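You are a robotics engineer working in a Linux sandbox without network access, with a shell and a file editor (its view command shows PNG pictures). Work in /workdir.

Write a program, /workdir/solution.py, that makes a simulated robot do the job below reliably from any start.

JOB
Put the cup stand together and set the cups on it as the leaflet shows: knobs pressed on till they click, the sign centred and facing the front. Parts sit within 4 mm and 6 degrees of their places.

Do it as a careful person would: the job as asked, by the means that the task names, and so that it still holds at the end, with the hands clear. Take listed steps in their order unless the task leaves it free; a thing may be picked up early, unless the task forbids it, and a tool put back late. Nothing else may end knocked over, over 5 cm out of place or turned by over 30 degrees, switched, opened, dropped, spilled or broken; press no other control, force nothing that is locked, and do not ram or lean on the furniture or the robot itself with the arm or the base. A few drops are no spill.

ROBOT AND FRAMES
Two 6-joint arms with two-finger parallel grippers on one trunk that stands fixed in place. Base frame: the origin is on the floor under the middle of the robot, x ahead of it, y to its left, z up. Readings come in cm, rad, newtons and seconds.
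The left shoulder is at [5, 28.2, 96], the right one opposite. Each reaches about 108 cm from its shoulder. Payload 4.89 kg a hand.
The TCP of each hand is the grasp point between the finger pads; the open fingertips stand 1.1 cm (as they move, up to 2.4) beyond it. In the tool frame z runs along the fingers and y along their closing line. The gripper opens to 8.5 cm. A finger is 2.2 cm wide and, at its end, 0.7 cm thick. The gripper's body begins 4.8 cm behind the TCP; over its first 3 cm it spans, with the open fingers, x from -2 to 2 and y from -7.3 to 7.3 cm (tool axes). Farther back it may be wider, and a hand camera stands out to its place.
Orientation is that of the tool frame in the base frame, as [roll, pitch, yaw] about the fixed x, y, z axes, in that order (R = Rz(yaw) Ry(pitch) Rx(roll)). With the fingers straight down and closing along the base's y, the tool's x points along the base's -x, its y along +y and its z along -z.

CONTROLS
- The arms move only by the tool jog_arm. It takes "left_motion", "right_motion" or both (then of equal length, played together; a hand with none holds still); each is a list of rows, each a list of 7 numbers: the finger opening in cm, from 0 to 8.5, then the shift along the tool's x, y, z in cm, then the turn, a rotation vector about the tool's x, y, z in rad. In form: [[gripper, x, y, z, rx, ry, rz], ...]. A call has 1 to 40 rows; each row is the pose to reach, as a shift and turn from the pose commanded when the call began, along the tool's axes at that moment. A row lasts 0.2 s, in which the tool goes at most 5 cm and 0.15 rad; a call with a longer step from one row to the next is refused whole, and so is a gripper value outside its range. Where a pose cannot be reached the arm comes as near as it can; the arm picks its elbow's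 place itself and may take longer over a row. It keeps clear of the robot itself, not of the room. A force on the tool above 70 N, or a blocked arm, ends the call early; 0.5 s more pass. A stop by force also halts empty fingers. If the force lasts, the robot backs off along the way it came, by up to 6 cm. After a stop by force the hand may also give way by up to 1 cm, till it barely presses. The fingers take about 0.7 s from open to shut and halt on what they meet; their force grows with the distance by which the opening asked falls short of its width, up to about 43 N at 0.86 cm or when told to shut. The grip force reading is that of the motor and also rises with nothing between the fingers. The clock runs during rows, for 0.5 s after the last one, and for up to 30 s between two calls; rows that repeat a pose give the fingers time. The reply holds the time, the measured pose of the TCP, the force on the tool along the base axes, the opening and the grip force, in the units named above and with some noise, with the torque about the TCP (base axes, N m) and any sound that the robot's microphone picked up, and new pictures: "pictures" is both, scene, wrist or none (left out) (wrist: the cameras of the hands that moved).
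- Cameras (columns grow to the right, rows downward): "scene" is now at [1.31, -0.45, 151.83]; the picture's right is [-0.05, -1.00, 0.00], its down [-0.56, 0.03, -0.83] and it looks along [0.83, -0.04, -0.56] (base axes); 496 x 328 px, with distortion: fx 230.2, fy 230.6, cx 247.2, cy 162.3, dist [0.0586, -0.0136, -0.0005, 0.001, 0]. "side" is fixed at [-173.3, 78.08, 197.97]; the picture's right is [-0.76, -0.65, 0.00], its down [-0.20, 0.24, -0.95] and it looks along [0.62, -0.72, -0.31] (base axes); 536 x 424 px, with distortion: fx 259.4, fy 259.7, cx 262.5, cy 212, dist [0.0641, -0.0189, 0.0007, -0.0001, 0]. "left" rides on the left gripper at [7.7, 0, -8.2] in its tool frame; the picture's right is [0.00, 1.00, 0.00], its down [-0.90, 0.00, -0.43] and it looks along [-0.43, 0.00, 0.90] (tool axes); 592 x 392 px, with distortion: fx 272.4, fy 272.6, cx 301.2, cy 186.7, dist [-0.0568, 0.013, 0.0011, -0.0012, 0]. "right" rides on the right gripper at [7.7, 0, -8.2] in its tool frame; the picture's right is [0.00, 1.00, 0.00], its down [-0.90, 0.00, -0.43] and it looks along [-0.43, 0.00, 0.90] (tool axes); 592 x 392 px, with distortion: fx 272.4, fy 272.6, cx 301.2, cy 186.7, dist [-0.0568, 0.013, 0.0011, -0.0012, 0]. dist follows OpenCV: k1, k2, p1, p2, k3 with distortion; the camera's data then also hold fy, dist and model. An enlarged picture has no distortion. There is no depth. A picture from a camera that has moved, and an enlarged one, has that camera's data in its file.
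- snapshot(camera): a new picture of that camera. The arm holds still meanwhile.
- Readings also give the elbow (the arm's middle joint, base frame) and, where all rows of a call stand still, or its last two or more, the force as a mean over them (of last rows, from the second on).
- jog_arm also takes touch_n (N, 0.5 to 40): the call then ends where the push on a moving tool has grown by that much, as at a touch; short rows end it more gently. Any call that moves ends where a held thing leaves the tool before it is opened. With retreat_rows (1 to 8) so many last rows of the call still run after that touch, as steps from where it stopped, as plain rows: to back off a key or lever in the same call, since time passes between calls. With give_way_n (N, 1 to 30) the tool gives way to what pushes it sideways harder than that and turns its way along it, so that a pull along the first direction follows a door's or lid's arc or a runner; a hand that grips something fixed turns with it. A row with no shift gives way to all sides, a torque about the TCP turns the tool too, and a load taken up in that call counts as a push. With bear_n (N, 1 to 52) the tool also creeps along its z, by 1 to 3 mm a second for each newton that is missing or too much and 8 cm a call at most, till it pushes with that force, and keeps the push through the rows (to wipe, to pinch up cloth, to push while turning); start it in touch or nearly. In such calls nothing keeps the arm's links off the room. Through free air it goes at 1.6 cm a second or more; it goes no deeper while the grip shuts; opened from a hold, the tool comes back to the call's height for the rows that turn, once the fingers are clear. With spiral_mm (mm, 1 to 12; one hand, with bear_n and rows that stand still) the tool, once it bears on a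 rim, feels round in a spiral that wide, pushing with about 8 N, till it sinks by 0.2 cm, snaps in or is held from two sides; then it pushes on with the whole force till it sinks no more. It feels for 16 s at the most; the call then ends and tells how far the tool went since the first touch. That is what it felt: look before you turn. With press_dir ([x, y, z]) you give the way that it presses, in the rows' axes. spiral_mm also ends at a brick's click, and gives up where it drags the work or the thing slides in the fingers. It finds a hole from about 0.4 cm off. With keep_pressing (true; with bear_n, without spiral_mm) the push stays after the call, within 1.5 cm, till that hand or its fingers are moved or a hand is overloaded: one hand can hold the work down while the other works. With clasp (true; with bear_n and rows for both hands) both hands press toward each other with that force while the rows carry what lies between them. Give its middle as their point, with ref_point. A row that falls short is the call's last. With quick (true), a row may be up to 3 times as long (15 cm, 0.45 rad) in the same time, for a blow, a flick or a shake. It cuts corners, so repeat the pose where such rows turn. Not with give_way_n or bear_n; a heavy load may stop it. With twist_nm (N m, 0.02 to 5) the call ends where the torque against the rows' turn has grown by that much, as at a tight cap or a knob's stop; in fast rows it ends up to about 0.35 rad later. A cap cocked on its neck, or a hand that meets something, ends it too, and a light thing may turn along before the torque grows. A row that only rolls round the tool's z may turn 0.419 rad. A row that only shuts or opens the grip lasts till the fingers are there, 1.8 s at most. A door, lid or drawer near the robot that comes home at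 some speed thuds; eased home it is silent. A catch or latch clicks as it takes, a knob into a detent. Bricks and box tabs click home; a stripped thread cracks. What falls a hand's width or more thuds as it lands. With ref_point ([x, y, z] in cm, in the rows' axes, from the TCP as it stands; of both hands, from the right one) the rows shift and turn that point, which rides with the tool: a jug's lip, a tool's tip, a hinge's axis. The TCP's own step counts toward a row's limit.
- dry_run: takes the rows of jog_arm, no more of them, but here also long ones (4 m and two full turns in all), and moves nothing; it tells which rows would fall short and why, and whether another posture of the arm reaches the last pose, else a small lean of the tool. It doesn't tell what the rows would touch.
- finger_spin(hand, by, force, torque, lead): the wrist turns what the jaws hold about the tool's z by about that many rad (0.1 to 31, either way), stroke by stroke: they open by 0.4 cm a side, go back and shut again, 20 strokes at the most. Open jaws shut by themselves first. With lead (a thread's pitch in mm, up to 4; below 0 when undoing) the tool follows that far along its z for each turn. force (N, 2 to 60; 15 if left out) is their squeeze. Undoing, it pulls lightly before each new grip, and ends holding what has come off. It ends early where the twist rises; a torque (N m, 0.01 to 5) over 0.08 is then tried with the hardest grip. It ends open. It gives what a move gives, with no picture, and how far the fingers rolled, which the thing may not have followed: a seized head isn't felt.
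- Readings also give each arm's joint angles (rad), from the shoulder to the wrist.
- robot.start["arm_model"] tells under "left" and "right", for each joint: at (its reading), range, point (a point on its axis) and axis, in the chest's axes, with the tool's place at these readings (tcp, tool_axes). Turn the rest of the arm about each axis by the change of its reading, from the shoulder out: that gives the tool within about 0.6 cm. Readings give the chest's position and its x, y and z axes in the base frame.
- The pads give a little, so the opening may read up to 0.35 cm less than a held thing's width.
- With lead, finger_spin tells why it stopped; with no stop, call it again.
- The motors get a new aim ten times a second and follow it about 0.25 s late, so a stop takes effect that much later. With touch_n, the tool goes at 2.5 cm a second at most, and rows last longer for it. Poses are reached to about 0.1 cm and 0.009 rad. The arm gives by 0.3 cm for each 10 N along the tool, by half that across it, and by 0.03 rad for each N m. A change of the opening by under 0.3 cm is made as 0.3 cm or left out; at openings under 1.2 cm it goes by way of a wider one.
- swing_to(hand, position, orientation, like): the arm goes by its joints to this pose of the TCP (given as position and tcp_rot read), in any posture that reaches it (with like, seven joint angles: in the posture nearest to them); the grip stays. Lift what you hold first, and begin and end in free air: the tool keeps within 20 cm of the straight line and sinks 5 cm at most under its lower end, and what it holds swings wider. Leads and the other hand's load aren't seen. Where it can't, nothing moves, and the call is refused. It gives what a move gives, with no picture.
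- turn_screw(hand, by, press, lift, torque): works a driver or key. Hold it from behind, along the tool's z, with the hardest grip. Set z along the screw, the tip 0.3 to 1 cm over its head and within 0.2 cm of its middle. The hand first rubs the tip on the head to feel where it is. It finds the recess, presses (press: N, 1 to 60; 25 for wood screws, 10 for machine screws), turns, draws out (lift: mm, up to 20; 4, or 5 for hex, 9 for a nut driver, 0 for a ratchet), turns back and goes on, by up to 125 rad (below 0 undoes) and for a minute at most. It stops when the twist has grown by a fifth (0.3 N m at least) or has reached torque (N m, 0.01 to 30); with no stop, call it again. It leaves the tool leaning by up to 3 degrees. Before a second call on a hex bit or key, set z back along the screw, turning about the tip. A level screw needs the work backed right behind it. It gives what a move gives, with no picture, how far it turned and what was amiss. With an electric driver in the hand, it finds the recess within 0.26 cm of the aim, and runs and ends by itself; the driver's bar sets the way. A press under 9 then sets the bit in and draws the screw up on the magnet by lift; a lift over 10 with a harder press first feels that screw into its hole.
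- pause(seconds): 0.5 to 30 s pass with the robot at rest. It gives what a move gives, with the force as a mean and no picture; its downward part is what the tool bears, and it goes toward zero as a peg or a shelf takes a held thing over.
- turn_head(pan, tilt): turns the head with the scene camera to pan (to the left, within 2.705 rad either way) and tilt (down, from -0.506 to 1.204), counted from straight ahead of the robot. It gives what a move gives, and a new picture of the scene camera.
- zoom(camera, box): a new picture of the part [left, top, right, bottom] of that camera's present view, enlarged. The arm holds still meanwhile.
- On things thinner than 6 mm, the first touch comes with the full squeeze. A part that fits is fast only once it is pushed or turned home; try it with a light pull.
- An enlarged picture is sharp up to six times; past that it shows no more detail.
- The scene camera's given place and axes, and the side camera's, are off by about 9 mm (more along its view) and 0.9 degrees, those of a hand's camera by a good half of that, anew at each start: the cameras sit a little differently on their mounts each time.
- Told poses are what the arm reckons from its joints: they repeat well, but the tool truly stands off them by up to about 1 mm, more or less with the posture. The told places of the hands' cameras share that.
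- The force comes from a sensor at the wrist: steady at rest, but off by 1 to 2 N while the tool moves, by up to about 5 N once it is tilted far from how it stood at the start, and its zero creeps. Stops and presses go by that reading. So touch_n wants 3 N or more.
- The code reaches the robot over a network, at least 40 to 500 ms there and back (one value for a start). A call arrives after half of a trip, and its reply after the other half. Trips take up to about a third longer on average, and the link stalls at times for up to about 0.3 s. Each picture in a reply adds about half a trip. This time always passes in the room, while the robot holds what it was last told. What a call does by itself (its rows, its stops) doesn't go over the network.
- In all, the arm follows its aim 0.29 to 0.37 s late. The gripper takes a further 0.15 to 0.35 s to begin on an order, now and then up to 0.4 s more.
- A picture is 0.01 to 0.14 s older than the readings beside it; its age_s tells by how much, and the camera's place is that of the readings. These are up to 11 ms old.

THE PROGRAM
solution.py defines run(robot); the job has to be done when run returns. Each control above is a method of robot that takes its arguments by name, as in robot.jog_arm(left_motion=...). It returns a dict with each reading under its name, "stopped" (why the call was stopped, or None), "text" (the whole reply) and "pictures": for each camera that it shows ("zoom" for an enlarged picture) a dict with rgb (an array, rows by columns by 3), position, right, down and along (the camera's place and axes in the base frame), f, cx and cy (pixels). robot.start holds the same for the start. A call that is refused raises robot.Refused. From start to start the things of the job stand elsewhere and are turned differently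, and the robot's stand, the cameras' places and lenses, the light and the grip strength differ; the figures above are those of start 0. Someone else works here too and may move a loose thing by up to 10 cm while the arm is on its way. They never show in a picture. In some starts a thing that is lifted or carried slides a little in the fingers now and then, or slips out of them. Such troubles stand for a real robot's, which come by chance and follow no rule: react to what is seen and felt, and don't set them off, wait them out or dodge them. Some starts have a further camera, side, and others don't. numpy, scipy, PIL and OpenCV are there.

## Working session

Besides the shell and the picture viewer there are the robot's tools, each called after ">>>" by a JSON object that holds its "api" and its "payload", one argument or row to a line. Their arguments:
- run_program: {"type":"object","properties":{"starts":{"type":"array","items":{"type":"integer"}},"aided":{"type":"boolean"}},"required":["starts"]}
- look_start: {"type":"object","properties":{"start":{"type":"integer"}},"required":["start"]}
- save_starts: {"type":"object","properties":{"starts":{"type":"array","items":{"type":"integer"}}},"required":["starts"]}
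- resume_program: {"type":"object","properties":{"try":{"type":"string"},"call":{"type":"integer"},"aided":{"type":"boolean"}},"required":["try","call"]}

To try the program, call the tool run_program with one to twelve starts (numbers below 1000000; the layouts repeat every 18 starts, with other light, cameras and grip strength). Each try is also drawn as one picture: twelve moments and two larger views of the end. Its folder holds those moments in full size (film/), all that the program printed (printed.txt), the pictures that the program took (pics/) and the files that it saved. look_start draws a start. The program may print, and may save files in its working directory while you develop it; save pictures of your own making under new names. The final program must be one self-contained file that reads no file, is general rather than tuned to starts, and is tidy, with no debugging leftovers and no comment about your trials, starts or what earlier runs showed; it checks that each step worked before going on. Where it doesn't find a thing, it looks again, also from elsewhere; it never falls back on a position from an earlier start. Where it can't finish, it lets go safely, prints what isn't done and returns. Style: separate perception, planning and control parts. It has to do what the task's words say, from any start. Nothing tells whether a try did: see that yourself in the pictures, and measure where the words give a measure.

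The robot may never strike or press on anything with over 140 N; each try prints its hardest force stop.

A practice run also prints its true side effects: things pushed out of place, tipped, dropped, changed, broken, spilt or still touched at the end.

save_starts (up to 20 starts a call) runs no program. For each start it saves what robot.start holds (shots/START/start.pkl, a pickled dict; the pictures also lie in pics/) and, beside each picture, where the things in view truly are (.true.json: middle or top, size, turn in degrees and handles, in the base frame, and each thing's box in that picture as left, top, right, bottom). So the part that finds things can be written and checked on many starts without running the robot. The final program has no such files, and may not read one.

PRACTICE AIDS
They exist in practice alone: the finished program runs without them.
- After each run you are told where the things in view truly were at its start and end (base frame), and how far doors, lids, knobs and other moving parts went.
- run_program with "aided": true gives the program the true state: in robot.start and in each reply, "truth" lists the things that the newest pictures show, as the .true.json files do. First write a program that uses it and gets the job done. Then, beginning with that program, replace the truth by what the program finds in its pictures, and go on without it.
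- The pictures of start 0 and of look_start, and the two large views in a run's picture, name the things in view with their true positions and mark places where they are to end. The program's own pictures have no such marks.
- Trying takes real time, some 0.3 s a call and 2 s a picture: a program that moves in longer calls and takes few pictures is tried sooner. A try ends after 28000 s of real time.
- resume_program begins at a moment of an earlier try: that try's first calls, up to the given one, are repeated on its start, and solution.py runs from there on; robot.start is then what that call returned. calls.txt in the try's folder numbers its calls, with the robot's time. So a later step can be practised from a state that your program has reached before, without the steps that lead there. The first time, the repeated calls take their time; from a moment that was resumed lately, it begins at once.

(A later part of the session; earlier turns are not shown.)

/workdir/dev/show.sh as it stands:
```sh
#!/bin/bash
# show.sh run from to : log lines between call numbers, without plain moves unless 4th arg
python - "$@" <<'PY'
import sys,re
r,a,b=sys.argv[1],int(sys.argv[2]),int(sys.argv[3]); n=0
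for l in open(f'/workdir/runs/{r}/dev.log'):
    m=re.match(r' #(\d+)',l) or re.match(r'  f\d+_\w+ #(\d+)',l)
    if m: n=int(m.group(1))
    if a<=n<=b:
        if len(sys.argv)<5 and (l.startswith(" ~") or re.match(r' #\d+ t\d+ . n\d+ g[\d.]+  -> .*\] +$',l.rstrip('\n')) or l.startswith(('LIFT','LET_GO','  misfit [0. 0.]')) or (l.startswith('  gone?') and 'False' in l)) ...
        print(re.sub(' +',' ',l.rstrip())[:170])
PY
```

>>> {"api": "run_program", "payload": {
  "starts": [170,171,172,173,174,175,176,177,178,179,180,181]
}}

```text
start 170: the program ran to its end; ended at 1727 s after 664 calls; force stops 0; side effects: none; picture: runs/024_start170/film.png
truly, at the start (base frame, cm): cup stand base middle [86.9, -1.3, 74.0], turned -88.0 degrees; stepped side middle [86.5, -20.8, 80.6], turned -89.0 degrees; sign post middle [73.5, -21.0, 83.0], turned -89.0 degrees; stepped side middle [86.6, -26.4, 80.6], turned -89.0 degrees; sign post middle [73.6, -26.6, 83.0], turned -89.0 degrees; stand shelf middle [79.8, 17.5, 73.6], turned 1.0 degrees; green sipping cup middle [75.5, -34.6, 74.6], turned 161.0 degrees; green sipping cup middle [82.4, -44.0, 74.6], turned -161.0 degrees; stand shelf middle [79.8, 25.7, 73.6], turned 0.0 degrees; white sipping cup middle [84.7, -37.0, 74.6], turned -180.0 degrees; white sipping cup middle [98.3, -44.8, 74.6], turned 126.0 degrees; stand shelf middle [78.1, 36.0, 73.6], turned -180.0 degrees; red sipping cup middle [95.7, -36.5, 74.6], turned -176.0 degrees; red sipping cup middle [74.8, -45.7, 74.6], turned 174.0 degrees; cup sign middle [65.4, -33.1, 76.3], turned -82.0 degrees; black knob middle [71.1, 6.7, 74.0], turned -119.0 degrees
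truly, at the end (base frame, cm): cup stand base middle [74.4, -3.0, 74.0], turned -87.0 degrees; stepped side middle [72.4, 6.9, 80.3], turned -87.0 degrees; sign post middle [84.7, -12.4, 82.9], turned -87.0 degrees; stepped side middle [73.5, -13.0, 80.3], turned -87.0 degrees; sign post middle [83.5, 7.6, 82.9], turned 93.0 degrees; stand shelf middle [79.0, -2.7, 84.8], turned -87.0 degrees; green sipping cup middle [67.2, -7.3, 79.6], turned 162.0 degrees; green sipping cup middle [66.8, 0.5, 79.6], turned -149.0 degrees; stand shelf middle [73.0, -3.0, 81.3], turned -87.0 degrees; white sipping cup middle [72.8, 0.9, 83.1], turned 150.0 degrees; white sipping cup middle [73.3, -7.0, 83.1], turned 141.0 degrees; stand shelf middle [67.0, -3.4, 77.8], turned 93.0 degrees; red sipping cup middle [79.3, -6.8, 86.6], turned -149.0 degrees; red sipping cup middle [78.8, 1.3, 86.6], turned -174.0 degrees; cup sign middle [84.1, -2.5, 92.9], turned -87.0 degrees; black knob middle [72.4, 6.9, 82.9], turned -64.0 degrees
calls 664 real 2129 setbacks ['#111 the knob has left the fingers', '#297 the knob is not where it was']

start 171: the program ran to its end; ended at 1817 s after 664 calls; force stops 0; side effects: none; picture: runs/024_start171/film.png
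truly, at the start (base frame, cm): cup stand base middle [87.9, -2.0, 74.0], turned -5.0 degrees; stepped side middle [86.8, -23.0, 80.6], turned -92.0 degrees; sign post middle [73.8, -22.6, 83.0], turned -92.0 degrees; stepped side middle [86.6, -28.6, 80.6], turned -92.0 degrees; sign post middle [73.6, -28.2, 83.0], turned -92.0 degrees; stand shelf middle [86.3, 17.8, 73.6], turned 180.0 degrees; green sipping cup middle [70.8, -36.8, 74.6], turned -178.0 degrees; green sipping cup middle [83.1, -42.4, 74.6], turned -168.0 degrees; stand shelf middle [80.5, 26.0, 73.6], turned 4.0 degrees; white sipping cup middle [83.3, -35.5, 74.6], turned 180.0 degrees; white sipping cup middle [100.1, -44.8, 74.6], turned -160.0 degrees; stand shelf middle [76.8, 38.6, 73.6], turned 9.0 degrees; red sipping cup middle [93.9, -37.6, 74.6], turned 178.0 degrees; red sipping cup middle [72.5, -46.6, 74.6], turned 179.0 degrees; cup sign middle [63.8, -33.6, 76.3], turned -93.0 degrees; black knob middle [63.6, 14.7, 74.0], turned -47.0 degrees
truly, at the end (base frame, cm): cup stand base middle [75.1, -4.6, 74.0], turned 1.0 degrees; stepped side middle [65.1, -6.3, 80.3], turned 2.0 degrees; sign post middle [64.8, 4.8, 82.9], turned -178.0 degrees; stepped side middle [85.1, -5.9, 80.3], turned 1.0 degrees; sign post middle [84.8, 5.3, 82.9], turned -179.0 degrees; stand shelf middle [75.1, -6.1, 81.3], turned -179.0 degrees; green sipping cup middle [79.3, -12.1, 79.6], turned -87.0 degrees; green sipping cup middle [71.3, -12.2, 79.6], turned -68.0 degrees; stand shelf middle [75.0, -0.1, 84.8], turned 1.0 degrees; white sipping cup middle [71.2, -6.1, 83.1], turned -32.0 degrees; white sipping cup middle [79.2, -6.0, 83.1], turned -73.0 degrees; stand shelf middle [75.3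, -12.1, 77.8], turned 1.0 degrees; red sipping cup middle [79.0, -0.1, 86.6], turned -89.0 degrees; red sipping cup middle [71.0, -0.2, 86.6], turned -66.0 degrees; cup sign middle [75.1, 5.1, 92.9], turned 1.0 degrees; black knob middle [85.3, -11.9, 79.4], turned 125.0 degrees
calls 664 real 2129 setbacks ['#293 the knob is not where it was', '#404 stopped in row 14 (right hand): the force on the tool changed by as much as was asked; the comm', '#409 stopped in row 7 (right hand): the force on the tool changed by as much as was asked; the comma']

start 172: the program ran to its end; ended at 1538 s after 633 calls; force stops 0; side effects: none; picture: runs/024_start172/film.png
truly, at the start (base frame, cm): cup stand base middle [90.5, -7.7, 74.0], turned -98.0 degrees; stepped side middle [92.3, -27.4, 80.6], turned -90.0 degrees; sign post middle [79.3, -27.4, 83.0], turned -90.0 degrees; stepped side middle [92.3, -33.0, 80.6], turned -90.0 degrees; sign post middle [79.3, -33.0, 83.0], turned -90.0 degrees; stand shelf middle [84.4, 12.5, 73.6], turned 3.0 degrees; green sipping cup middle [77.6, -39.9, 74.6], turned -171.0 degrees; green sipping cup middle [89.0, -50.6, 74.6], turned 158.0 degrees; stand shelf middle [85.2, 23.2, 73.6], turned -1.0 degrees; white sipping cup middle [87.9, -41.5, 74.6], turned -171.0 degrees; white sipping cup middle [106.4, -44.0, 74.6], turned 172.0 degrees; stand shelf middle [80.9, 31.5, 73.6], turned 5.0 degrees; red sipping cup middle [97.3, -42.1, 74.6], turned 160.0 degrees; red sipping cup middle [81.6, -51.0, 74.6], turned -176.0 degrees; cup sign middle [69.5, -37.2, 76.3], turned -85.0 degrees; black knob middle [68.7, -5.4, 74.0], turned -121.0 degrees
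truly, at the end (base frame, cm): cup stand base middle [82.7, -7.6, 74.0], turned -90.0 degrees; stepped side middle [81.2, 2.5, 80.3], turned -90.0 degrees; sign post middle [92.3, -17.6, 82.9], turned -91.0 degrees; stepped side middle [81.1, -17.5, 80.3], turned -90.0 degrees; sign post middle [92.5, 2.4, 82.9], turned 90.0 degrees; stand shelf middle [81.1, -7.5, 81.3], turned -90.0 degrees; green sipping cup middle [75.0, -11.5, 79.6], turned -108.0 degrees; green sipping cup middle [75.1, -3.5, 79.6], turned 168.0 degrees; stand shelf middle [87.1, -7.6, 84.8], turned -90.0 degrees; white sipping cup middle [81.2, -3.5, 83.1], turned -156.0 degrees; white sipping cup middle [81.1, -11.5, 83.1], turned 174.0 degrees; stand shelf middle [75.1, -7.5, 77.8], turned -90.0 degrees; red sipping cup middle [87.1, -11.6, 86.6], turned 173.0 degrees; red sipping cup middle [87.1, -3.5, 86.6], turned -158.0 degrees; cup sign middle [92.4, -7.6, 92.9], turned -91.0 degrees; black knob middle [81.2, 2.5, 82.9], turned -48.0 degrees
calls 633 real 2530 setbacks ['#66 the knob is not where it was', '#359 a knob lies where it cannot be taken well']

start 173: the program ran to its end; ended at 1475 s after 572 calls; force stops 0; side effects: none; picture: runs/024_start173/film.png
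truly, at the start (base frame, cm): cup stand base middle [83.4, -1.7, 74.0], turned -94.0 degrees; stepped side middle [85.8, -21.4, 80.6], turned -89.0 degrees; sign post middle [72.8, -21.6, 83.0], turned -89.0 degrees; stepped side middle [85.9, -27.0, 80.6], turned -89.0 degrees; sign post middle [72.9, -27.2, 83.0], turned -89.0 degrees; stand shelf middle [79.3, 18.1, 73.6], turned -1.0 degrees; green sipping cup middle [73.6, -34.4, 74.6], turned -169.0 degrees; green sipping cup middle [83.6, -43.5, 74.6], turned -74.0 degrees; stand shelf middle [77.5, 26.1, 73.6], turned 3.0 degrees; white sipping cup middle [81.1, -35.0, 74.6], turned -172.0 degrees; white sipping cup middle [101.3, -32.9, 74.6], turned -157.0 degrees; stand shelf middle [87.0, 38.8, 73.6], turned -8.0 degrees; red sipping cup middle [92.8, -35.8, 74.6], turned 151.0 degrees; red sipping cup middle [73.6, -44.4, 74.6], turned 50.0 degrees; cup sign middle [65.0, -35.2, 76.3], turned -95.0 degrees; black knob middle [64.2, 11.0, 74.0], turned -95.0 degrees
truly, at the end (base frame, cm): cup stand base middle [77.7, -1.7, 74.0], turned -93.0 degrees; stepped side middle [76.8, 8.4, 80.3], turned -93.0 degrees; sign post middle [87.9, 7.8, 82.9], turned -93.0 degrees; stepped side middle [75.7, -11.6, 80.3], turned -93.0 degrees; sign post middle [86.8, -12.2, 82.9], turned 87.0 degrees; stand shelf middle [70.3, -1.3, 77.8], turned -93.0 degrees; green sipping cup middle [70.1, -5.3, 79.6], turned -129.0 degrees; green sipping cup middle [70.5, 2.7, 79.6], turned -61.0 degrees; stand shelf middle [76.2, -1.6, 81.3], turned -93.0 degrees; white sipping cup middle [76.5, 2.4, 83.1], turned -176.0 degrees; white sipping cup middle [76.1, -5.6, 83.1], turned -143.0 degrees; stand shelf middle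 [82.2, -1.9, 84.8], turned -93.0 degrees; red sipping cup middle [82.5, 2.1, 86.6], turned 150.0 degrees; red sipping cup middle [82.0, -5.9, 86.6], turned 63.0 degrees; cup sign middle [87.3, -2.3, 92.9], turned -93.0 degrees; black knob middle [75.7, -11.6, 82.9], turned -99.0 degrees
calls 572 real 1747 setbacks []

start 174: the program ran to its end; ended at 1374 s after 562 calls; force stops 0; side effects: none; picture: runs/024_start174/film.png
truly, at the start (base frame, cm): cup stand base middle [86.0, -12.7, 74.0], turned -84.0 degrees; stepped side middle [87.3, -32.4, 80.6], turned -90.0 degrees; sign post middle [74.3, -32.4, 83.0], turned -90.0 degrees; stepped side middle [87.3, -38.0, 80.6], turned -90.0 degrees; sign post middle [74.3, -38.0, 83.0], turned -90.0 degrees; stand shelf middle [79.8, 7.0, 73.6], turned 0.0 degrees; green sipping cup middle [74.3, -44.9, 74.6], turned 174.0 degrees; green sipping cup middle [84.6, -55.8, 74.6], turned -172.0 degrees; stand shelf middle [78.3, 15.9, 73.6], turned -2.0 degrees; white sipping cup middle [83.1, -47.9, 74.6], turned -179.0 degrees; white sipping cup middle [96.6, -55.5, 74.6], turned -154.0 degrees; stand shelf middle [82.2, 28.4, 73.6], turned 1.0 degrees; red sipping cup middle [97.6, -45.8, 74.6], turned -175.0 degrees; red sipping cup middle [75.8, -54.0, 74.6], turned -180.0 degrees; cup sign middle [66.3, -42.9, 76.3], turned -97.0 degrees; black knob middle [66.9, -0.9, 74.0], turned 31.0 degrees
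truly, at the end (base frame, cm): cup stand base middle [81.5, -12.5, 74.0], turned -88.0 degrees; stepped side middle [79.7, -2.6, 80.3], turned -88.0 degrees; sign post middle [90.9, -2.2, 82.9], turned 92.0 degrees; stepped side middle [80.3, -22.6, 80.3], turned -88.0 degrees; sign post middle [91.5, -22.2, 82.9], turned -88.0 degrees; stand shelf middle [80.0, -12.5, 81.3], turned 92.0 degrees; green sipping cup middle [74.0, -16.8, 79.6], turned -120.0 degrees; green sipping cup middle [73.8, -8.8, 79.6], turned -145.0 degrees; stand shelf middle [85.9, -12.4, 84.8], turned 92.0 degrees; white sipping cup middle [80.0, -8.6, 83.1], turned -148.0 degrees; white sipping cup middle [80.1, -16.5, 83.1], turned -116.0 degrees; stand shelf middle [74.0, -12.7, 77.8], turned -88.0 degrees; red sipping cup middle [86.0, -16.4, 86.6], turned -162.0 degrees; red sipping cup middle [85.7, -8.5, 86.6], turned -151.0 degrees; cup sign middle [91.2, -12.4, 92.9], turned -88.0 degrees; black knob middle [80.3, -22.6, 82.9], turned 26.0 degrees
calls 562 real 1744 setbacks ['#38 the knob is not where it was']

start 175: the program ran to its end; ended at 1728 s after 696 calls; force stops 0; side effects: none; picture: runs/024_start175/film.png
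truly, at the start (base frame, cm): cup stand base middle [89.9, -0.3, 74.0], turned -4.0 degrees; stepped side middle [92.3, -22.1, 80.6], turned -89.0 degrees; sign post middle [79.3, -22.2, 83.0], turned -89.0 degrees; stepped side middle [92.3, -27.7, 80.6], turned -89.0 degrees; sign post middle [79.3, -27.8, 83.0], turned -89.0 degrees; stand shelf middle [86.4, 20.8, 73.6], turned -2.0 degrees; green sipping cup middle [80.3, -35.8, 74.6], turned -156.0 degrees; green sipping cup middle [88.9, -43.5, 74.6], turned -111.0 degrees; stand shelf middle [80.7, 28.7, 73.6], turned 0.0 degrees; white sipping cup middle [89.5, -36.1, 74.6], turned -177.0 degrees; white sipping cup middle [108.7, -38.7, 74.6], turned 157.0 degrees; stand shelf middle [81.2, 39.9, 73.6], turned -4.0 degrees; red sipping cup middle [97.0, -36.4, 74.6], turned -157.0 degrees; red sipping cup middle [78.6, -46.2, 74.6], turned 172.0 degrees; cup sign middle [70.9, -35.8, 76.3], turned -93.0 degrees; black knob middle [72.5, 15.0, 74.0], turned -77.0 degrees
truly, at the end (base frame, cm): cup stand base middle [79.8, -4.5, 74.0], turned 2.0 degrees; stepped side middle [89.9, -5.5, 80.3], turned 2.0 degrees; sign post middle [69.4, 4.8, 82.9], turned -178.0 degrees; stepped side middle [69.9, -6.5, 80.3], turned 2.0 degrees; sign post middle [89.3, 5.6, 82.9], turned 2.0 degrees; stand shelf middle [80.2, -12.0, 77.8], turned 2.0 degrees; green sipping cup middle [76.1, -12.1, 79.6], turned -59.0 degrees; green sipping cup middle [84.1, -11.8, 79.6], turned -5.0 degrees; stand shelf middle [79.8, -6.0, 81.3], turned 3.0 degrees; white sipping cup middle [75.9, -6.1, 83.1], turned -130.0 degrees; white sipping cup middle [83.8, -5.8, 83.1], turned -96.0 degrees; stand shelf middle [79.6,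 0.0, 84.8], turned 3.0 degrees; red sipping cup middle [83.6, 0.2, 86.6], turned -96.0 degrees; red sipping cup middle [75.5, -0.3, 86.6], turned -85.0 degrees; cup sign middle [79.2, 5.1, 92.9], turned 3.0 degrees; black knob middle [89.6, 0.4, 86.4], turned -109.0 degrees
calls 696 real 2058 setbacks []

start 176: the program ran to its end; ended at 1389 s after 503 calls; force stops 0; side effects: stand knob21 on the floor; picture: runs/024_start176/film.png
truly, at the start (base frame, cm): cup stand base middle [94.7, 2.1, 74.0], turned -86.0 degrees; stepped side middle [93.8, -17.2, 80.6], turned -93.0 degrees; sign post middle [80.8, -16.6, 83.0], turned -93.0 degrees; stepped side middle [93.5, -22.8, 80.6], turned -93.0 degrees; sign post middle [80.5, -22.2, 83.0], turned -93.0 degrees; stand shelf middle [83.1, 21.9, 73.6], turned -3.0 degrees; green sipping cup middle [77.1, -29.8, 74.6], turned 177.0 degrees; green sipping cup middle [86.5, -39.2, 74.6], turned 163.0 degrees; stand shelf middle [85.2, 31.6, 73.6], turned 1.0 degrees; white sipping cup middle [88.6, -31.4, 74.6], turned 179.0 degrees; white sipping cup middle [97.1, -40.4, 74.6], turned -166.0 degrees; stand shelf middle [92.5, 42.3, 73.6], turned -13.0 degrees; red sipping cup middle [97.5, -30.6, 74.6], turned -171.0 degrees; red sipping cup middle [77.6, -39.5, 74.6], turned 161.0 degrees; cup sign middle [70.6, -30.9, 76.3], turned -88.0 degrees; black knob middle [79.1, 6.0, 74.0], turned -90.0 degrees
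truly, at the end (base frame, cm): cup stand base middle [78.9, 3.0, 74.0], turned -91.0 degrees; stepped side middle [77.5, 13.0, 80.3], turned -91.0 degrees; sign post middle [80.8, -16.6, 83.0], turned -93.0 degrees; stepped side middle [77.3, -7.0, 80.3], turned -91.0 degrees; sign post middle [80.5, -22.2, 83.0], turned -93.0 degrees; stand shelf middle [77.4, 2.9, 81.3], turned -90.0 degrees; green sipping cup middle [77.1, -29.8, 74.6], turned 177.0 degrees; green sipping cup middle [86.5, -39.2, 74.6], turned 163.0 degrees; stand shelf middle [71.4, 3.1, 77.8], turned -91.0 degrees; white sipping cup middle [88.6, -31.4, 74.6], turned 179.0 degrees; white sipping cup middle [97.1, -40.4, 74.6], turned -166.0 degrees; stand shelf middle [83.4, 2.9, 84.8], turned -90.0 degrees; red sipping cup middle [97.5, -30.6, 74.6], turned -171.0 degrees; red sipping cup middle [77.6, -39.5, 74.6], turned 161.0 degrees; cup sign middle [70.6, -30.9, 76.3], turned -88.0 degrees; black knob middle [68.4, 28.4, 74.0], turned -92.0 degrees
 many setbacks")
                                                             ^^^^^^^^^^^^^^^^^^^^^^^^^^^^^^^^^^^^^^^
RuntimeError: too many setbacks

calls 503 real 2989 setbacks ['#58 stopped in row 12 (left hand): the held thing left the tool; the commanded pose is now the measu', '#104 stopped in row 16 (right hand): the held thing left the tool; the commanded pose is now the mea', '#188 the base is not where it was', '#315 the side is not seen to sit well', '#432 a knob was not found', '#461 a knob was not found', '#503 a knob was not found']

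start 177: the program ran to its end; ended at 1639 s after 655 calls; force stops 0; side effects: none; picture: runs/024_start177/film.png
truly, at the start (base frame, cm): cup stand base middle [85.6, -8.8, 74.0], turned -91.0 degrees; stepped side middle [91.6, -27.0, 80.6], turned -88.0 degrees; sign post middle [78.6, -27.4, 83.0], turned -88.0 degrees; stepped side middle [91.8, -32.6, 80.6], turned -88.0 degrees; sign post middle [78.8, -33.0, 83.0], turned -88.0 degrees; stand shelf middle [77.8, 11.8, 73.6], turned 178.0 degrees; green sipping cup middle [75.4, -40.6, 74.6], turned -172.0 degrees; green sipping cup middle [84.5, -51.0, 74.6], turned 179.0 degrees; stand shelf middle [78.4, 21.1, 73.6], turned 1.0 degrees; white sipping cup middle [84.2, -41.7, 74.6], turned -162.0 degrees; white sipping cup middle [101.8, -40.7, 74.6], turned -178.0 degrees; stand shelf middle [95.2, 34.4, 73.6], turned 1.0 degrees; red sipping cup middle [93.7, -45.1, 74.6], turned 166.0 degrees; red sipping cup middle [75.4, -48.7, 74.6], turned -136.0 degrees; cup sign middle [65.7, -38.3, 76.3], turned -91.0 degrees; black knob middle [63.6, -0.7, 74.0], turned -54.0 degrees
truly, at the end (base frame, cm): cup stand base middle [74.5, -7.2, 74.0], turned -90.0 degrees; stepped side middle [73.1, 2.8, 80.3], turned -90.0 degrees; sign post middle [84.2, 2.8, 82.9], turned 90.0 degrees; stepped side middle [73.1, -17.2, 80.3], turned -90.0 degrees; sign post middle [84.2, -17.2, 82.9], turned 90.0 degrees; stand shelf middle [73.1, -7.2, 81.3], turned 90.0 degrees; green sipping cup middle [67.1, -11.3, 79.6], turned -125.0 degrees; green sipping cup middle [67.1, -3.2, 79.6], turned -159.0 degrees; stand shelf middle [79.1, -7.2, 84.8], turned -90.0 degrees; white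 sipping cup middle [73.1, -3.1, 83.1], turned -152.0 degrees; white sipping cup middle [73.1, -11.1, 83.1], turned -163.0 degrees; stand shelf middle [67.1, -7.2, 77.8], turned -90.0 degrees; red sipping cup middle [79.1, -11.3, 86.6], turned -165.0 degrees; red sipping cup middle [79.1, -3.2, 86.6], turned -98.0 degrees; cup sign middle [84.2, -7.3, 92.9], turned -90.0 degrees; black knob middle [73.1, 2.8, 82.9], turned -22.0 degrees
calls 655 real 1979 setbacks ['#255 the shelf is not where it was']

start 178: the program ran to its end; ended at 1682 s after 680 calls; force stops 0; side effects: none; picture: runs/024_start178/film.png
truly, at the start (base frame, cm): cup stand base middle [93.2, -7.9, 74.0], turned -79.0 degrees; stepped side middle [92.3, -27.4, 80.6], turned -90.0 degrees; sign post middle [79.3, -27.4, 83.0], turned -90.0 degrees; stepped side middle [92.3, -33.0, 80.6], turned -90.0 degrees; sign post middle [79.3, -33.0, 83.0], turned -90.0 degrees; stand shelf middle [86.4, 12.8, 73.6], turned -2.0 degrees; green sipping cup middle [80.4, -40.5, 74.6], turned -152.0 degrees; green sipping cup middle [88.3, -49.6, 74.6], turned 168.0 degrees; stand shelf middle [86.6, 20.9, 73.6], turned 2.0 degrees; white sipping cup middle [88.1, -39.6, 74.6], turned -174.0 degrees; white sipping cup middle [108.9, -44.3, 74.6], turned -150.0 degrees; stand shelf middle [84.9, 31.4, 73.6], turned 12.0 degrees; red sipping cup middle [96.1, -43.4, 74.6], turned 174.0 degrees; red sipping cup middle [80.8, -49.1, 74.6], turned 171.0 degrees; cup sign middle [70.8, -40.2, 76.3], turned -99.0 degrees; black knob middle [67.7, 4.9, 74.0], turned -85.0 degrees
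truly, at the end (base frame, cm): cup stand base middle [79.1, -7.6, 74.0], turned -89.0 degrees; stepped side middle [77.5, 2.4, 80.3], turned -89.0 degrees; sign post middle [88.6, 2.6, 82.9], turned 90.0 degrees; stepped side middle [77.7, -17.6, 80.3], turned -89.0 degrees; sign post middle [88.9, -17.5, 82.9], turned 91.0 degrees; stand shelf middle [71.6, -7.7, 77.8], turned -90.0 degrees; green sipping cup middle [71.6, -11.6, 79.6], turned -103.0 degrees; green sipping cup middle [71.6, -3.7, 79.6], turned -178.0 degrees; stand shelf middle [83.6, -7.5, 84.8], turned -90.0 degrees; white sipping cup middle [77.7, -3.7, 83.1], turned 125.0 degrees; white sipping cup middle [77.6, -11.7, 83.1], turned -161.0 degrees; stand shelf middle [77.6, -7.6, 81.3], turned -89.0 degrees; red sipping cup middle [83.6, -3.5, 86.6], turned -174.0 degrees; red sipping cup middle [83.7, -11.6, 86.6], turned -179.0 degrees; cup sign middle [88.8, -7.5, 92.9], turned -89.0 degrees; black knob middle [77.7, -17.6, 82.9], turned -172.0 degrees
calls 680 real 2117 setbacks ['#38 the knob is not where it was', '#129 stopped in row 9 (left hand): the held thing left the tool; the commanded pose is now the measu']

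start 179: the program ran to its end; ended at 1510 s after 644 calls; force stops 0; side effects: none; picture: runs/024_start179/film.png
truly, at the start (base frame, cm): cup stand base middle [85.4, -2.3, 74.0], turned -84.0 degrees; stepped side middle [86.4, -22.2, 80.6], turned -90.0 degrees; sign post middle [73.4, -22.3, 83.0], turned -90.0 degrees; stepped side middle [86.4, -27.8, 80.6], turned -90.0 degrees; sign post middle [73.4, -27.9, 83.0], turned -90.0 degrees; stand shelf middle [79.8, 17.0, 73.6], turned 0.0 degrees; green sipping cup middle [74.4, -36.6, 74.6], turned 173.0 degrees; green sipping cup middle [84.5, -43.2, 74.6], turned 175.0 degrees; stand shelf middle [83.5, 26.7, 73.6], turned -1.0 degrees; white sipping cup middle [82.9, -36.2, 74.6], turned 176.0 degrees; white sipping cup middle [98.6, -45.2, 74.6], turned 177.0 degrees; stand shelf middle [83.8, 37.6, 73.6], turned -4.0 degrees; red sipping cup middle [96.2, -36.0, 74.6], turned 142.0 degrees; red sipping cup middle [72.8, -44.1, 74.6], turned -173.0 degrees; cup sign middle [65.2, -35.7, 76.3], turned -92.0 degrees; black knob middle [67.7, 9.2, 74.0], turned -103.0 degrees
truly, at the end (base frame, cm): cup stand base middle [74.2, -2.7, 74.0], turned -90.0 degrees; stepped side middle [72.7, 7.3, 80.3], turned -90.0 degrees; sign post middle [83.8, 7.4, 82.9], turned 90.0 degrees; stepped side middle [72.7, -12.8, 80.3], turned -90.0 degrees; sign post middle [83.9, -12.6, 82.9], turned 90.0 degrees; stand shelf middle [72.6, -2.7, 81.3], turned -90.0 degrees; green sipping cup middle [66.6, -6.8, 79.6], turned 177.0 degrees; green sipping cup middle [66.6, 1.3, 79.6], turned -173.0 degrees; stand shelf middle [66.6, -2.8, 77.8], turned -90.0 degrees; white sipping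 cup middle [72.6, 1.3, 83.1], turned -142.0 degrees; white sipping cup middle [72.7, -6.8, 83.1], turned -171.0 degrees; stand shelf middle [78.7, -2.7, 84.8], turned -90.0 degrees; red sipping cup middle [78.6, -6.7, 86.6], turned 156.0 degrees; red sipping cup middle [78.6, 1.3, 86.6], turned 156.0 degrees; cup sign middle [83.9, -2.7, 92.9], turned -90.0 degrees; black knob middle [66.7, 7.3, 79.4], turned -62.0 degrees
calls 644 real 1900 setbacks ['#120 the knob is not where it was']

start 180: the program ran to its end; ended at 1265 s after 447 calls; force stops 0; side effects: stand knob11 on the floor; picture: runs/024_start180/film.png
truly, at the start (base frame, cm): cup stand base middle [84.8, -3.0, 74.0], turned -96.0 degrees; stepped side middle [87.8, -22.4, 80.6], turned -86.0 degrees; sign post middle [74.8, -23.4, 83.0], turned -86.0 degrees; stepped side middle [88.2, -28.0, 80.6], turned -86.0 degrees; sign post middle [75.3, -29.0, 83.0], turned -86.0 degrees; stand shelf middle [77.2, 17.2, 73.6], turned -1.0 degrees; green sipping cup middle [72.4, -36.9, 74.6], turned -6.0 degrees; green sipping cup middle [83.9, -46.9, 74.6], turned -179.0 degrees; stand shelf middle [81.9, 27.2, 73.6], turned -4.0 degrees; white sipping cup middle [82.4, -36.6, 74.6], turned -169.0 degrees; white sipping cup middle [100.6, -43.2, 74.6], turned -2.0 degrees; stand shelf middle [75.7, 37.8, 73.6], turned -10.0 degrees; red sipping cup middle [92.7, -36.1, 74.6], turned -179.0 degrees; red sipping cup middle [75.5, -45.8, 74.6], turned 163.0 degrees; cup sign middle [64.4, -35.0, 76.3], turned -85.0 degrees; black knob middle [63.3, 6.9, 74.0], turned -104.0 degrees
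truly, at the end (base frame, cm): cup stand base middle [73.4, -2.9, 74.0], turned -88.0 degrees; stepped side middle [71.6, 7.1, 80.3], turned -88.0 degrees; sign post middle [74.8, -23.4, 83.0], turned -86.0 degrees; stepped side middle [72.3, -13.0, 80.3], turned -88.0 degrees; sign post middle [75.3, -29.0, 83.0], turned -86.0 degrees; stand shelf middle [72.0, -3.0, 81.3], turned -88.0 degrees; green sipping cup middle [72.4, -36.9, 74.6], turned -6.0 degrees; green sipping cup middle [83.9, -46.9, 74.6], turned -179.0 degrees; stand shelf middle [77.9, -2.8, 84.8], turned -88.0 degrees; white sipping cup middle [82.4, -36.6, 74.6], turned -169.0 degrees; white sipping cup middle [100.6, -43.2, 74.6], turned -2.0 degrees; stand shelf middle [66.0, -3.2, 77.8], turned -88.0 degrees; red sipping cup middle [92.7, -36.1, 74.6], turned -179.0 degrees; red sipping cup middle [75.5, -45.8, 74.6], turned 163.0 degrees; cup sign middle [64.4, -35.0, 76.3], turned -85.0 degrees; black knob middle [69.7, -45.6, 74.0], turned -126.0 degrees
 many setbacks")
                                                             ^^^^^^^^^^^^^^^^^^^^^^^^^^^^^^^^^^^^^^^
RuntimeError: too many setbacks

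calls 447 real 1580 setbacks ['#73 stopped in row 7 (right hand): the held thing left the tool; the commanded pose is now the measu', '#280 a knob was not found', '#315 a knob was not found', '#345 a knob was not found', '#381 a knob was not found', '#411 a knob was not found', '#447 a knob was not found']

start 181: the program ran to its end; ended at 1616 s after 622 calls; force stops 0; side effects: none; picture: runs/024_start181/film.png
truly, at the start (base frame, cm): cup stand base middle [88.8, -8.1, 74.0], turned -87.0 degrees; stepped side middle [86.4, -27.7, 80.6], turned -89.0 degrees; sign post middle [73.4, -28.0, 83.0], turned -89.0 degrees; stepped side middle [86.5, -33.3, 80.6], turned -89.0 degrees; sign post middle [73.5, -33.6, 83.0], turned -89.0 degrees; stand shelf middle [88.5, 11.8, 73.6], turned 5.0 degrees; green sipping cup middle [76.2, -40.9, 74.6], turned -177.0 degrees; green sipping cup middle [84.3, -49.6, 74.6], turned 175.0 degrees; stand shelf middle [80.5, 21.0, 73.6], turned 3.0 degrees; white sipping cup middle [85.1, -41.1, 74.6], turned -180.0 degrees; white sipping cup middle [99.4, -42.3, 74.6], turned -157.0 degrees; stand shelf middle [83.0, 32.2, 73.6], turned 4.0 degrees; red sipping cup middle [91.9, -41.0, 74.6], turned -180.0 degrees; red sipping cup middle [76.4, -50.7, 74.6], turned -173.0 degrees; cup sign middle [64.4, -40.2, 76.3], turned -89.0 degrees; black knob middle [71.9, 1.9, 74.0], turned -2.0 degrees
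truly, at the end (base frame, cm): cup stand base middle [74.8, -9.5, 74.0], turned -85.0 degrees; stepped side middle [72.5, 0.3, 80.3], turned -85.0 degrees; sign post middle [83.7, 1.2, 82.9], turned 95.0 degrees; stepped side middle [74.2, -19.6, 80.3], turned -85.0 degrees; sign post middle [85.3, -18.7, 82.9], turned 95.0 degrees; stand shelf middle [73.4, -9.6, 81.3], turned -85.0 degrees; green sipping cup middle [67.8, -14.0, 79.6], turned -127.0 degrees; green sipping cup middle [67.1, -6.1, 79.6], turned -168.0 degrees; stand shelf middle [67.4, -10.1, 77.8], turned -85.0 degrees; white sipping cup middle [73.0, -5.6, 83.1], turned -175.0 degrees; white sipping cup middle [73.8, -13.5, 83.1], turned -122.0 degrees; stand shelf middle [79.4, -9.2, 84.8], turned -85.0 degrees; red sipping cup middle [79.7, -13.1, 86.6], turned -165.0 degrees; red sipping cup middle [79.0, -5.1, 86.6], turned -150.0 degrees; cup sign middle [84.5, -8.6, 92.9], turned -85.0 degrees; black knob middle [66.6, -0.2, 79.4], turned 3.0 degrees
calls 622 real 1848 setbacks []
```

```bash
cd /workdir/dev && ./show.sh 024_start176 33 106 all | grep -v "^ f0[0-9][0-9]_\(cup\|shelf\|rack\|sign\|base\)\|gone" | cut -c1-210 | head -60; echo; ./show.sh 024_start180 58 75 all | cut -c1-210
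```

```text
 #33 t88 r n8 g8.5 -> [ 58.22 -30.93 97.85] op 8.52 F [0.2, 1.1, -0.2] T [-0.14, 0.06, -0.07]
 face 0.40036824345588684
 things 23 missing [] empty 20
 base [ 94.68 2.11 73.03 0. 0. -86.04] [array([ 0.21, -0.01, -0.44, -0.79, -0.07, -0.03]), array([0.39, 0.07, 0.46, 0.34, 0.38, 0.23])]
FILL side [-10. -1.5 1.2]
PLACE_BASE
SET_ASIDE knob left cost 0.1 grip [0. 0. 2.64] tilt 0.00
TAKE knob left cost 0.1 grip [0. 0. 2.64] tilt 0.00
 #35 t112 r n8 g8.5 -> [ 50.01 -42.08 113.94] op 8.52 F [1.0, 0.7, -0.2] T [-0.12, 0.18, -0.03]
 #36 t114 l n8 g3.5 -> [60.89 25.02 94.94] op 3.56 F [-0.2, -0.1, -0.2] T [0.03, -0.02, -0.01]
 #37 t124 l n6 g3.5 {'touch_n': 12.5} -> [69.55 11.54 80.18] op 3.56 F [-0.4, 0.0, 0.0] T [0.02, -0.05, 0.01]
 f002_knob #38 sup 1.00/1.00 n 24 d [-0. 0.05 0. 0. 0. -0.05] OK
 #39 t125 l n3 g3.5 -> [69.52 11.64 78.69] op 3.56 F [-0.7, 0.4, 0.0] T [-0.04, -0.09, 0.01]
 #40 t128 l n7 g3.5 {'touch_n': 5.0} -> [69.51 11.64 75.64] op 3.56 F [-0.3, -0.1, -0.1] T [0.04, -0.06, 0.01]
 #41 t129 l n1 g0.0 -> [69.51 11.64 75.64] op 1.8 F [-0.7, 0.2, 0.0] T [0.0, -0.14, 0.0]
LIFT
 #42 t131 l n7 g0.0 -> [69.52 11.62 78.66] op 1.8 F [-0.7, -0.3, -1.0] T [0.05, -0.11, 0.0]
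PUT_DOWN [70. 37.2 73.03]
 #43 t136 l n16 g0.0 -> [69.9 37.22 81.59] op 1.8 F [-0.9, -0.4, -0.8] T [0.08, -0.16, -0.02]
 #44 t138 l n3 g0.0 {'touch_n': 12.5} -> [70.04 37.22 77.02] op 1.8 F [0.0, -0.5, 0.4] T [0.09, 0.0, 0.01]
 f003_heldknob #45 sup 1.00/1.00 n 8 d [-0. -0.01 0.02 -0. -0.01 -0. ] OK
 #46 t140 l n2 g0.0 -> [69.97 37.12 76.93] op 1.8 F [0.1, -0.5, -0.6] T [0.08, 0.0, 0.0]
 #47 t141 l n2 g0.0 -> [69.97 37.23 77.05] op 1.8 F [-0.6, 0.3, -0.8] T [-0.02, -0.07, 0.0]
 #48 t145 l n15 g0.0 {'touch_n': 5.0} -> [69.99 37.24 75.65] op 1.8 F [-0.8, 0.4, 0.8] T [-0.07, -0.11, 0.0] stopped in row 15 (left hand): TOUCH
 #49 t146 l n1 g3.5 -> [70. 37.25 75.65] op 3.48 F [-0.4, 1.0, 0.3] T [-0.13, -0.07, 0.0]
 #50 t148 l n6 g3.5 -> [69.95 37.26 80.13] op 3.48 F [-0.4, -0.1, -0.1] T [0.03, -0.06, -0.02]
 f004_knob #51 sup 1.00/1.00 n 24 d [-0. 0.01 0. 0. 0. 2.18] OK
SET_ASIDE knob left cost 0.4 grip [0. 0. 2.64] tilt 0.00
TAKE knob left cost 0.4 grip [0. 0. 2.64] tilt 0.00
 #52 t155 l n18 g3.5 -> [72.71 -1.38 80.03] op 3.48 F [0.1, 0.6, 0.3] T [-0.1, 0.03, -0.01]
 f005_knob #53 sup 0.99/0.98 n 24 d [ 0.02 0.06 0. 0. 0. -2.76] OK
 #54 t157 l n3 g3.5 -> [72.6 -1.25 78.69] op 3.48 F [-0.2, -0.2, -0.3] T [0.03, -0.03, 0.01]
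 #55 t159 l n7 g3.5 {'touch_n': 5.0} -> [72.52 -1.32 75.65] op 3.48 F [-0.6, -0.2, 0.1] T [0.01, -0.1, 0.02]
 #56 t160 l n1 g0.0 -> [72.52 -1.31 75.65] op 1.8 F [-0.3, 0.0, 0.2] T [0.01, -0.05, 0.01]
LIFT
 #57 t163 l n7 g0.0 -> [72.47 -1.32 78.66] op 1.8 F [-1.0, -0.2, -0.7] T [0.05, -0.13, -0.01]
PUT_DOWN [ 71.2 -14. 73.03]
 #58 t166 l n15 g0.0 -> [ 71.36 -12.12 78.64] op 0.0 F [0.0, 0.4, -0.4] T [-0.06, 0.0, -0.02] stopped in row 12 (left hand): the held thing left the tool
SETBACK stopped in row 12 (left hand): the held thing left the tool; the commanded pose is now the measured one
 #59 t167 l n1 g0.0 -> [ 71.36 -12.13 78.65] op 0.0 F [-0.4, 0.5, -0.2] T [-0.07, -0.05, -0.01]
 #60 t168 l n1 g3.5 -> [ 71.36 -12.13 78.65] op 3.48 F [-0.3, 0.4, 0.0] T [-0.06, -0.04, -0.01]
 #61 t170 l n6 g3.5 -> [ 71.37 -12.11 83.17] op 3.48 F [-0.4, -0.4, -1.0] T [0.07, -0.05, -0.01]
LAY_DOWN
LAY_DOWN
LOOK_AGAIN
 #62 t174 l n17 g3.5 -> [ 58.05 36.97 114.08] op 3.48 F [-0.6, -0.1, -0.4] T [0.03, -0.12, -0.02]
 #64 t177 l n10 g3.5 -> [ 62.1 9.01 113.95] op 3.48 F [-0.1, 0.8, -0.3] T [-0.09, 0.0, -0.04]
 #66 t181 l n12 g3.5 -> [ 50.15 42.01 113.91] op 3.48 F [-0.6, -0.2, -0.9] T [0.06, -0.11, 0.0]
 #67 t182 r n4 g8.5 -> [ 58.01 -46.98 113.97] op 8.52 F [0.7, 1.1, 0.0] T [-0.17, 0.13, -0.06]
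 #69 t186 r n10 g8.5 -> [ 62.05 -18.97 113.89] op 8.52 F [0.4, 0.3, -0.2] T [-0.06, 0.06, -0.01]
 f018_knob #70 sup 1.00/1.00 n 96 d [-0. -0. 0. 0. 0. 0.69] OK
 f019_knob #70 sup 1.00/1.00 n 96 d [ 0. -0.01 0. 0. 0. 0.52] OK
 f020_knob #70 sup 1.00/1.00 n 85 d [-0. -0.02 0. 0. 0. 1.11] OK
 f021_knob #70 sup 1.00/1.00 n 48 d [-0.04 -0.09 0. 0. 0. -0.68] OK
 f022_knob #70 sup 1.00/1.00 n 96 d [-0. -0.01 0. 0. 0. -0.1 ] OK
SEARCH
FIND_STRAYS knob [-10. 4.5 12.4]
 #71 t198 r n6 g8.5 -> [ 66.64 -15.5 95.81] op 8.52 F [0.0, 1.0, 0.1] T [-0.13, 0.03, -0.04]
 #73 t202 r n14 g8.5 -> [ 69.5 -19.74 95.83] op 8.52 F [0.2, 0.5, -0.3] T [-0.09, 0.06, 0.03]
 #75 t208 r n25 g8.5 -> [67.22 -9.68 95.89] op 8.52 F [0.3, 1.6, -0.2] T [-0.21, 0.01, -0.09]

 #58 t178 l n3 g0.0 {'touch_n': 12.5} -> [65.21 30.76 76.87] op 1.8 F [-0.3, -0.4, 1.3] T [0.05, -0.04, 0.01]
 f006_heldknob #59 sup 1.00/1.00 n 9 d [-0.07 0.05 -0.01 0. -0.01 0. ] OK
 #60 t180 l n2 g0.0 -> [65.13 30.77 76.9 ] op 1.8 F [0.5, 0.1, 0.9] T [-0.03, 0.09, 0.02]
 #61 t184 l n15 g0.0 {'touch_n': 5.0} -> [65.15 30.78 75.63] op 1.8 F [-0.2, 0.1, 0.9] T [-0.05, -0.01, 0.02] stopped in row 14 (left hand): TOUCH
 #62 t185 l n1 g3.5 -> [65.15 30.78 75.63] op 3.48 F [-0.1, 0.5, 0.9] T [-0.09, -0.01, 0.02]
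 #63 t187 l n6 g3.5 -> [65.12 30.77 80.04] op 3.48 F [0.3, -0.4, -0.2] T [0.06, 0.04, -0.01]
 f007_knob #64 sup 1.00/1.00 n 24 d [0.04 0.01 0. 0. 0. 1.96] OK
SET_ASIDE knob right cost 0.8 grip [-0.22 0. 2.78] tilt 0.15
TAKE knob right cost 0.8 grip [-0.22 0. 2.78] tilt 0.15
 #65 t195 l n12 g3.5 -> [ 49.92 42.12 114.08] op 3.48 F [0.5, -0.1, 0.4] T [0.01, 0.09, 0.02]
 #66 t198 r n9 g3.5 -> [ 59.36 -18.84 94.28] op 3.51 F [-0.3, 0.4, -0.4] T [-0.06, -0.05, -0.02]
 #67 t207 r n6 g3.5 {'touch_n': 12.5} -> [66.04 -2.21 80.22] op 3.51 F [-0.1, 1.1, -1.0] T [-0.14, -0.03, -0.03]
 f008_knob #68 sup 1.00/1.00 n 24 d [-0.04 -0.02 0. 0. 0. 1.45] OK
 #69 t209 r n3 g3.5 -> [65.89 -2.24 78.72] op 3.51 F [0.1, 0.5, 0.0] T [-0.06, 0.02, 0.0]
 #70 t211 r n7 g3.5 {'touch_n': 5.0} -> [66.02 -2.14 75.69] op 3.51 F [-0.3, 0.5, -0.6] T [-0.05, -0.06, -0.02]
 #71 t213 r n1 g0.0 -> [66.01 -2.13 75.71] op 1.77 F [-0.5, 0.3, -0.6] T [-0.04, -0.07, -0.02]
LIFT
 #72 t215 r n7 g0.0 -> [66.01 -2.12 78.71] op 1.77 F [0.2, 1.0, -1.1] T [-0.13, 0.02, -0.04]
PUT_DOWN [ 68.8 -26.4 72.93]
 #73 t218 r n19 g0.0 -> [66.26 -4.64 88.67] op 0.0 F [-0.4, 0.8, -0.8] T [-0.1, -0.05, -0.03] stopped in row 7 (right hand): the held thing left the tool {'heard': 'thud,
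SETBACK stopped in row 7 (right hand): the held thing left the tool; the commanded pose is now the measured one
LAY_DOWN
 #74 t219 r n1 g0.0 -> [66.26 -4.66 88.68] op 0.0 F [-0.2, 0.7, -1.1] T [-0.08, -0.03, -0.02] {'heard': 'thud, thud, thud, thud'}
 #75 t220 r n1 g3.5 -> [66.26 -4.66 88.67] op 3.48 F [0.0, 0.7, -0.9] T [-0.09, -0.01, -0.02]
```

```bash
cd /workdir/dev && ./show.sh 024_start170 100 113 all | cut -c1-200; echo; ./show.sh 024_start178 120 130 all | cut -c1-200; echo; ./show.sh 024_start171 396 412 all | cut -c1-220
```

```text
 f013_knob #100 sup 1.00/1.00 n 24 d [ 0.07 -0. 0. 0. 0. -4.64] OK
SET_ASIDE knob left cost 0.5 grip [0. 0. 2.64] tilt 0.00
TAKE knob left cost 0.5 grip [0. 0. 2.64] tilt 0.00
 #101 t266 r n14 g3.5 -> [ 50.03 -42.06 114.02] op 3.52 F [0.6, 0.6, -0.7] T [-0.08, 0.08, -0.01]
 #102 t269 l n9 g3.5 -> [62.45 20.9 93.95] op 3.48 F [-0.1, 0.2, 0.0] T [-0.04, -0.01, 0.0]
 #103 t279 l n6 g3.5 {'touch_n': 12.5} -> [71.11 6.65 80.09] op 3.48 F [0.3, -0.4, 0.1] T [0.07, 0.05, 0.01]
 f014_knob #104 sup 1.00/1.00 n 24 d [-0.05 0.09 0. 0. 0. -2.63] OK
 #105 t280 l n3 g3.5 -> [71. 6.64 78.69] op 3.48 F [0.0, 0.4, 1.0] T [-0.05, 0.0, 0.02]
 #106 t283 l n7 g3.5 {'touch_n': 5.0} -> [71.02 6.67 75.7 ] op 3.48 F [0.1, 0.3, 0.2] T [-0.04, 0.03, 0.0]
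 #107 t284 l n1 g0.0 -> [71.02 6.67 75.71] op 1.72 F [0.2, 0.2, 0.9] T [-0.04, 0.04, 0.0]
LIFT
 #108 t287 l n7 g0.0 -> [71.01 6.67 78.68] op 1.72 F [0.0, -0.1, 0.2] T [0.01, 0.02, -0.01]
PUT_DOWN [69.6 42. 73.02]
 #109 t294 l n29 g0.0 -> [69.6 41.97 81.77] op 1.44 F [0.0, -0.1, 0.4] T [0.01, 0.01, 0.0]
 #110 t296 l n3 g0.0 {'touch_n': 12.5} -> [69.57 41.97 76.95] op 1.44 F [0.1, -0.4, 0.3] T [0.05, 0.03, 0.03]
SETBACK the knob has left the fingers
 #112 t298 l n1 g0.0 -> [69.56 41.97 76.95] op 1.44 F [0.0, -0.2, 0.3] T [0.03, 0.0, 0.02]
LAY_DOWN
 #113 t304 l n24 g0.0 -> [67.79 7.2 81.52] op 1.44 F [-0.2, 0.1, -0.4] T [0.02, 0.01, 0.0]

 #120 t341 l n1 g3.5 -> [69.3 24.79 75.72] op 3.51 F [-0.2, -0.2, 0.2] T [0.03, -0.04, -0.01]
 #121 t343 l n6 g3.5 -> [69.32 24.82 80.25] op 3.51 F [0.4, 0.4, -0.1] T [-0.05, 0.03, -0.03]
 f034_knob #122 sup 1.00/1.00 n 24 d [0.06 0.02 0. 0. 0. 0.55] OK
SET_ASIDE knob left cost 0.6 grip [0. 0. 2.64] tilt 0.00
TAKE knob left cost 0.6 grip [0. 0. 2.64] tilt 0.00
 #123 t350 l n20 g3.5 -> [74.39 -5.48 80.02] op 3.51 F [0.3, 0.0, 0.1] T [0.01, 0.03, -0.02]
 f035_knob #124 sup 1.00/1.00 n 24 d [ 0.02 0.07 0. 0. 0. -0.28] OK
 #125 t352 l n3 g3.5 -> [74.42 -5.38 78.67] op 3.51 F [-0.3, 0.0, 0.2] T [0.0, -0.06, 0.0]
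 #126 t353 l n6 g3.5 {'touch_n': 5.0} -> [74.42 -5.49 75.7 ] op 3.51 F [0.4, 0.0, 0.3] T [0.01, 0.03, -0.01]
 #127 t355 l n1 g0.0 -> [74.41 -5.41 75.7 ] op 1.77 F [-0.2, 0.3, -0.1] T [-0.03, -0.06, -0.02]
LIFT
 #128 t357 l n7 g0.0 -> [74.43 -5.41 78.66] op 1.77 F [-0.1, -0.1, -0.5] T [0.02, -0.03, -0.02]
PUT_DOWN [70.4 35.2 73.03]
 #129 t360 l n24 g0.0 -> [73.15 7. 81.67] op 0.0 F [0.3, -0.3, 0.3] T [0.07, 0.02, -0.01] stopped in row 9 (left hand): the held thing left the tool
SETBACK stopped in row 9 (left hand): the held thing left the tool; the commanded pose is now the measured one
 #130 t361 l n1 g0.0 -> [73.15 7. 81.67] op 0.0 F [0.4, 0.0, -0.1] T [0.01, 0.03, -0.02]

 #396 t1130 r n16 g3.3 -> [ 73.59 -28.32 95. ] op 3.33 F [1.1, -1.0, -0.4] T [0.16, 0.14, 0.05]
 f082_post #397 sup 0.96/0.91 n 78 d [ 0.11 0.07 0. 0. 0. -0.13] OK
 #398 t1132 r n3 g3.3 -> [ 73.7 -28.43 93.56] op 3.33 F [0.5, -0.8, -0.1] T [0.13, 0.07, 0.02]
 #399 t1134 r n7 g3.3 {'touch_n': 5.0} -> [ 73.61 -28.36 90.45] op 3.33 F [0.5, -0.5, -0.7] T [0.12, 0.06, 0.03]
 #400 t1136 r n1 g0.0 -> [ 73.62 -28.36 90.48] op 1.61 F [0.6, -0.5, -0.1] T [0.14, 0.04, 0.02]
LIFT
 #401 t1139 r n9 g0.0 -> [ 73.63 -28.37 94.05] op 1.61 F [0.5, -0.1, -0.6] T [0.04, 0.07, -0.02]
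 #402 t1149 r n40 g0.0 -> [ 80.56 -5.43 108.17] op 1.61 F [0.3, -1.0, -0.3] T [0.15, 0.02, 0.02]
 #403 t1153 r n15 g0.0 -> [ 83.58 4.66 107.98] op 1.61 F [-0.4, -1.4, -1.1] T [0.2, -0.09, 0.04]
 #404 t1160 r n14 g0.0 {'touch_n': 12.5} -> [84.7 5.41 94.46] op 1.61 F [-0.1, -0.8, 0.3] T [0.1, -0.08, 0.04] stopped in row 14 (right hand): TOUCH
SETBACK stopped in row 14 (right hand): the force on the tool changed by as much as was asked; the commanded pose now lies on the row's line, as far along as the tool got
LAY_DOWN
 #405 t1161 r n1 g0.0 -> [84.7 5.41 94.46] op 1.61 F [0.1, -0.9, -0.1] T [0.11, -0.08, 0.04]
 #406 t1162 r n4 g0.0 -> [84.71 5.38 97.43] op 1.61 F [-0.6, -1.0, -0.7] T [0.1, -0.09, 0.03]
PUT_DOWN [ 73.67 -28.23 73.46]
 #407 t1172 r n40 g0.0 -> [ 77.39 -16.66 107.31] op 1.61 F [0.0, -1.6, -1.1] T [0.26, 0.01, 0.01]
 #408 t1176 r n18 g0.0 -> [ 73.58 -28.41 107.45] op 1.61 F [0.8, -0.7, -0.9] T [0.15, 0.12, 0.03]
 #409 t1182 r n7 g0.0 {'touch_n': 12.5} -> [ 73.74 -28.38 95.02] op 1.61 F [1.0, -1.1, 0.8] T [0.21, 0.08, 0.04] stopped in row 7 (right hand): TOUCH
SETBACK stopped in row 7 (right hand): the force on the tool changed by as much as was asked; the commanded pose now lies on the row's line, as far along as the tool got
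LAY_DOWN
 #410 t1189 r n28 g0.0 -> [ 74. 14.59 105.08] op 1.61 F [2.0, -1.3, -0.7] T [0.21, 0.28, 0.07]
 #411 t1195 r n6 g0.0 {'touch_n': 12.5} -> [73.97 14.71 93.05] op 1.61 F [0.9, -1.1, -0.9] T [0.19, 0.12, 0.05]
 #412 t1197 r n14 g0.0 {'touch_n': 5.0} -> [73.97 14.7 92.61] op 1.61 F [1.0, -1.3, 0.0] T [0.19, 0.11, 0.05] stopped in row 4 (right hand): TOUCH
```

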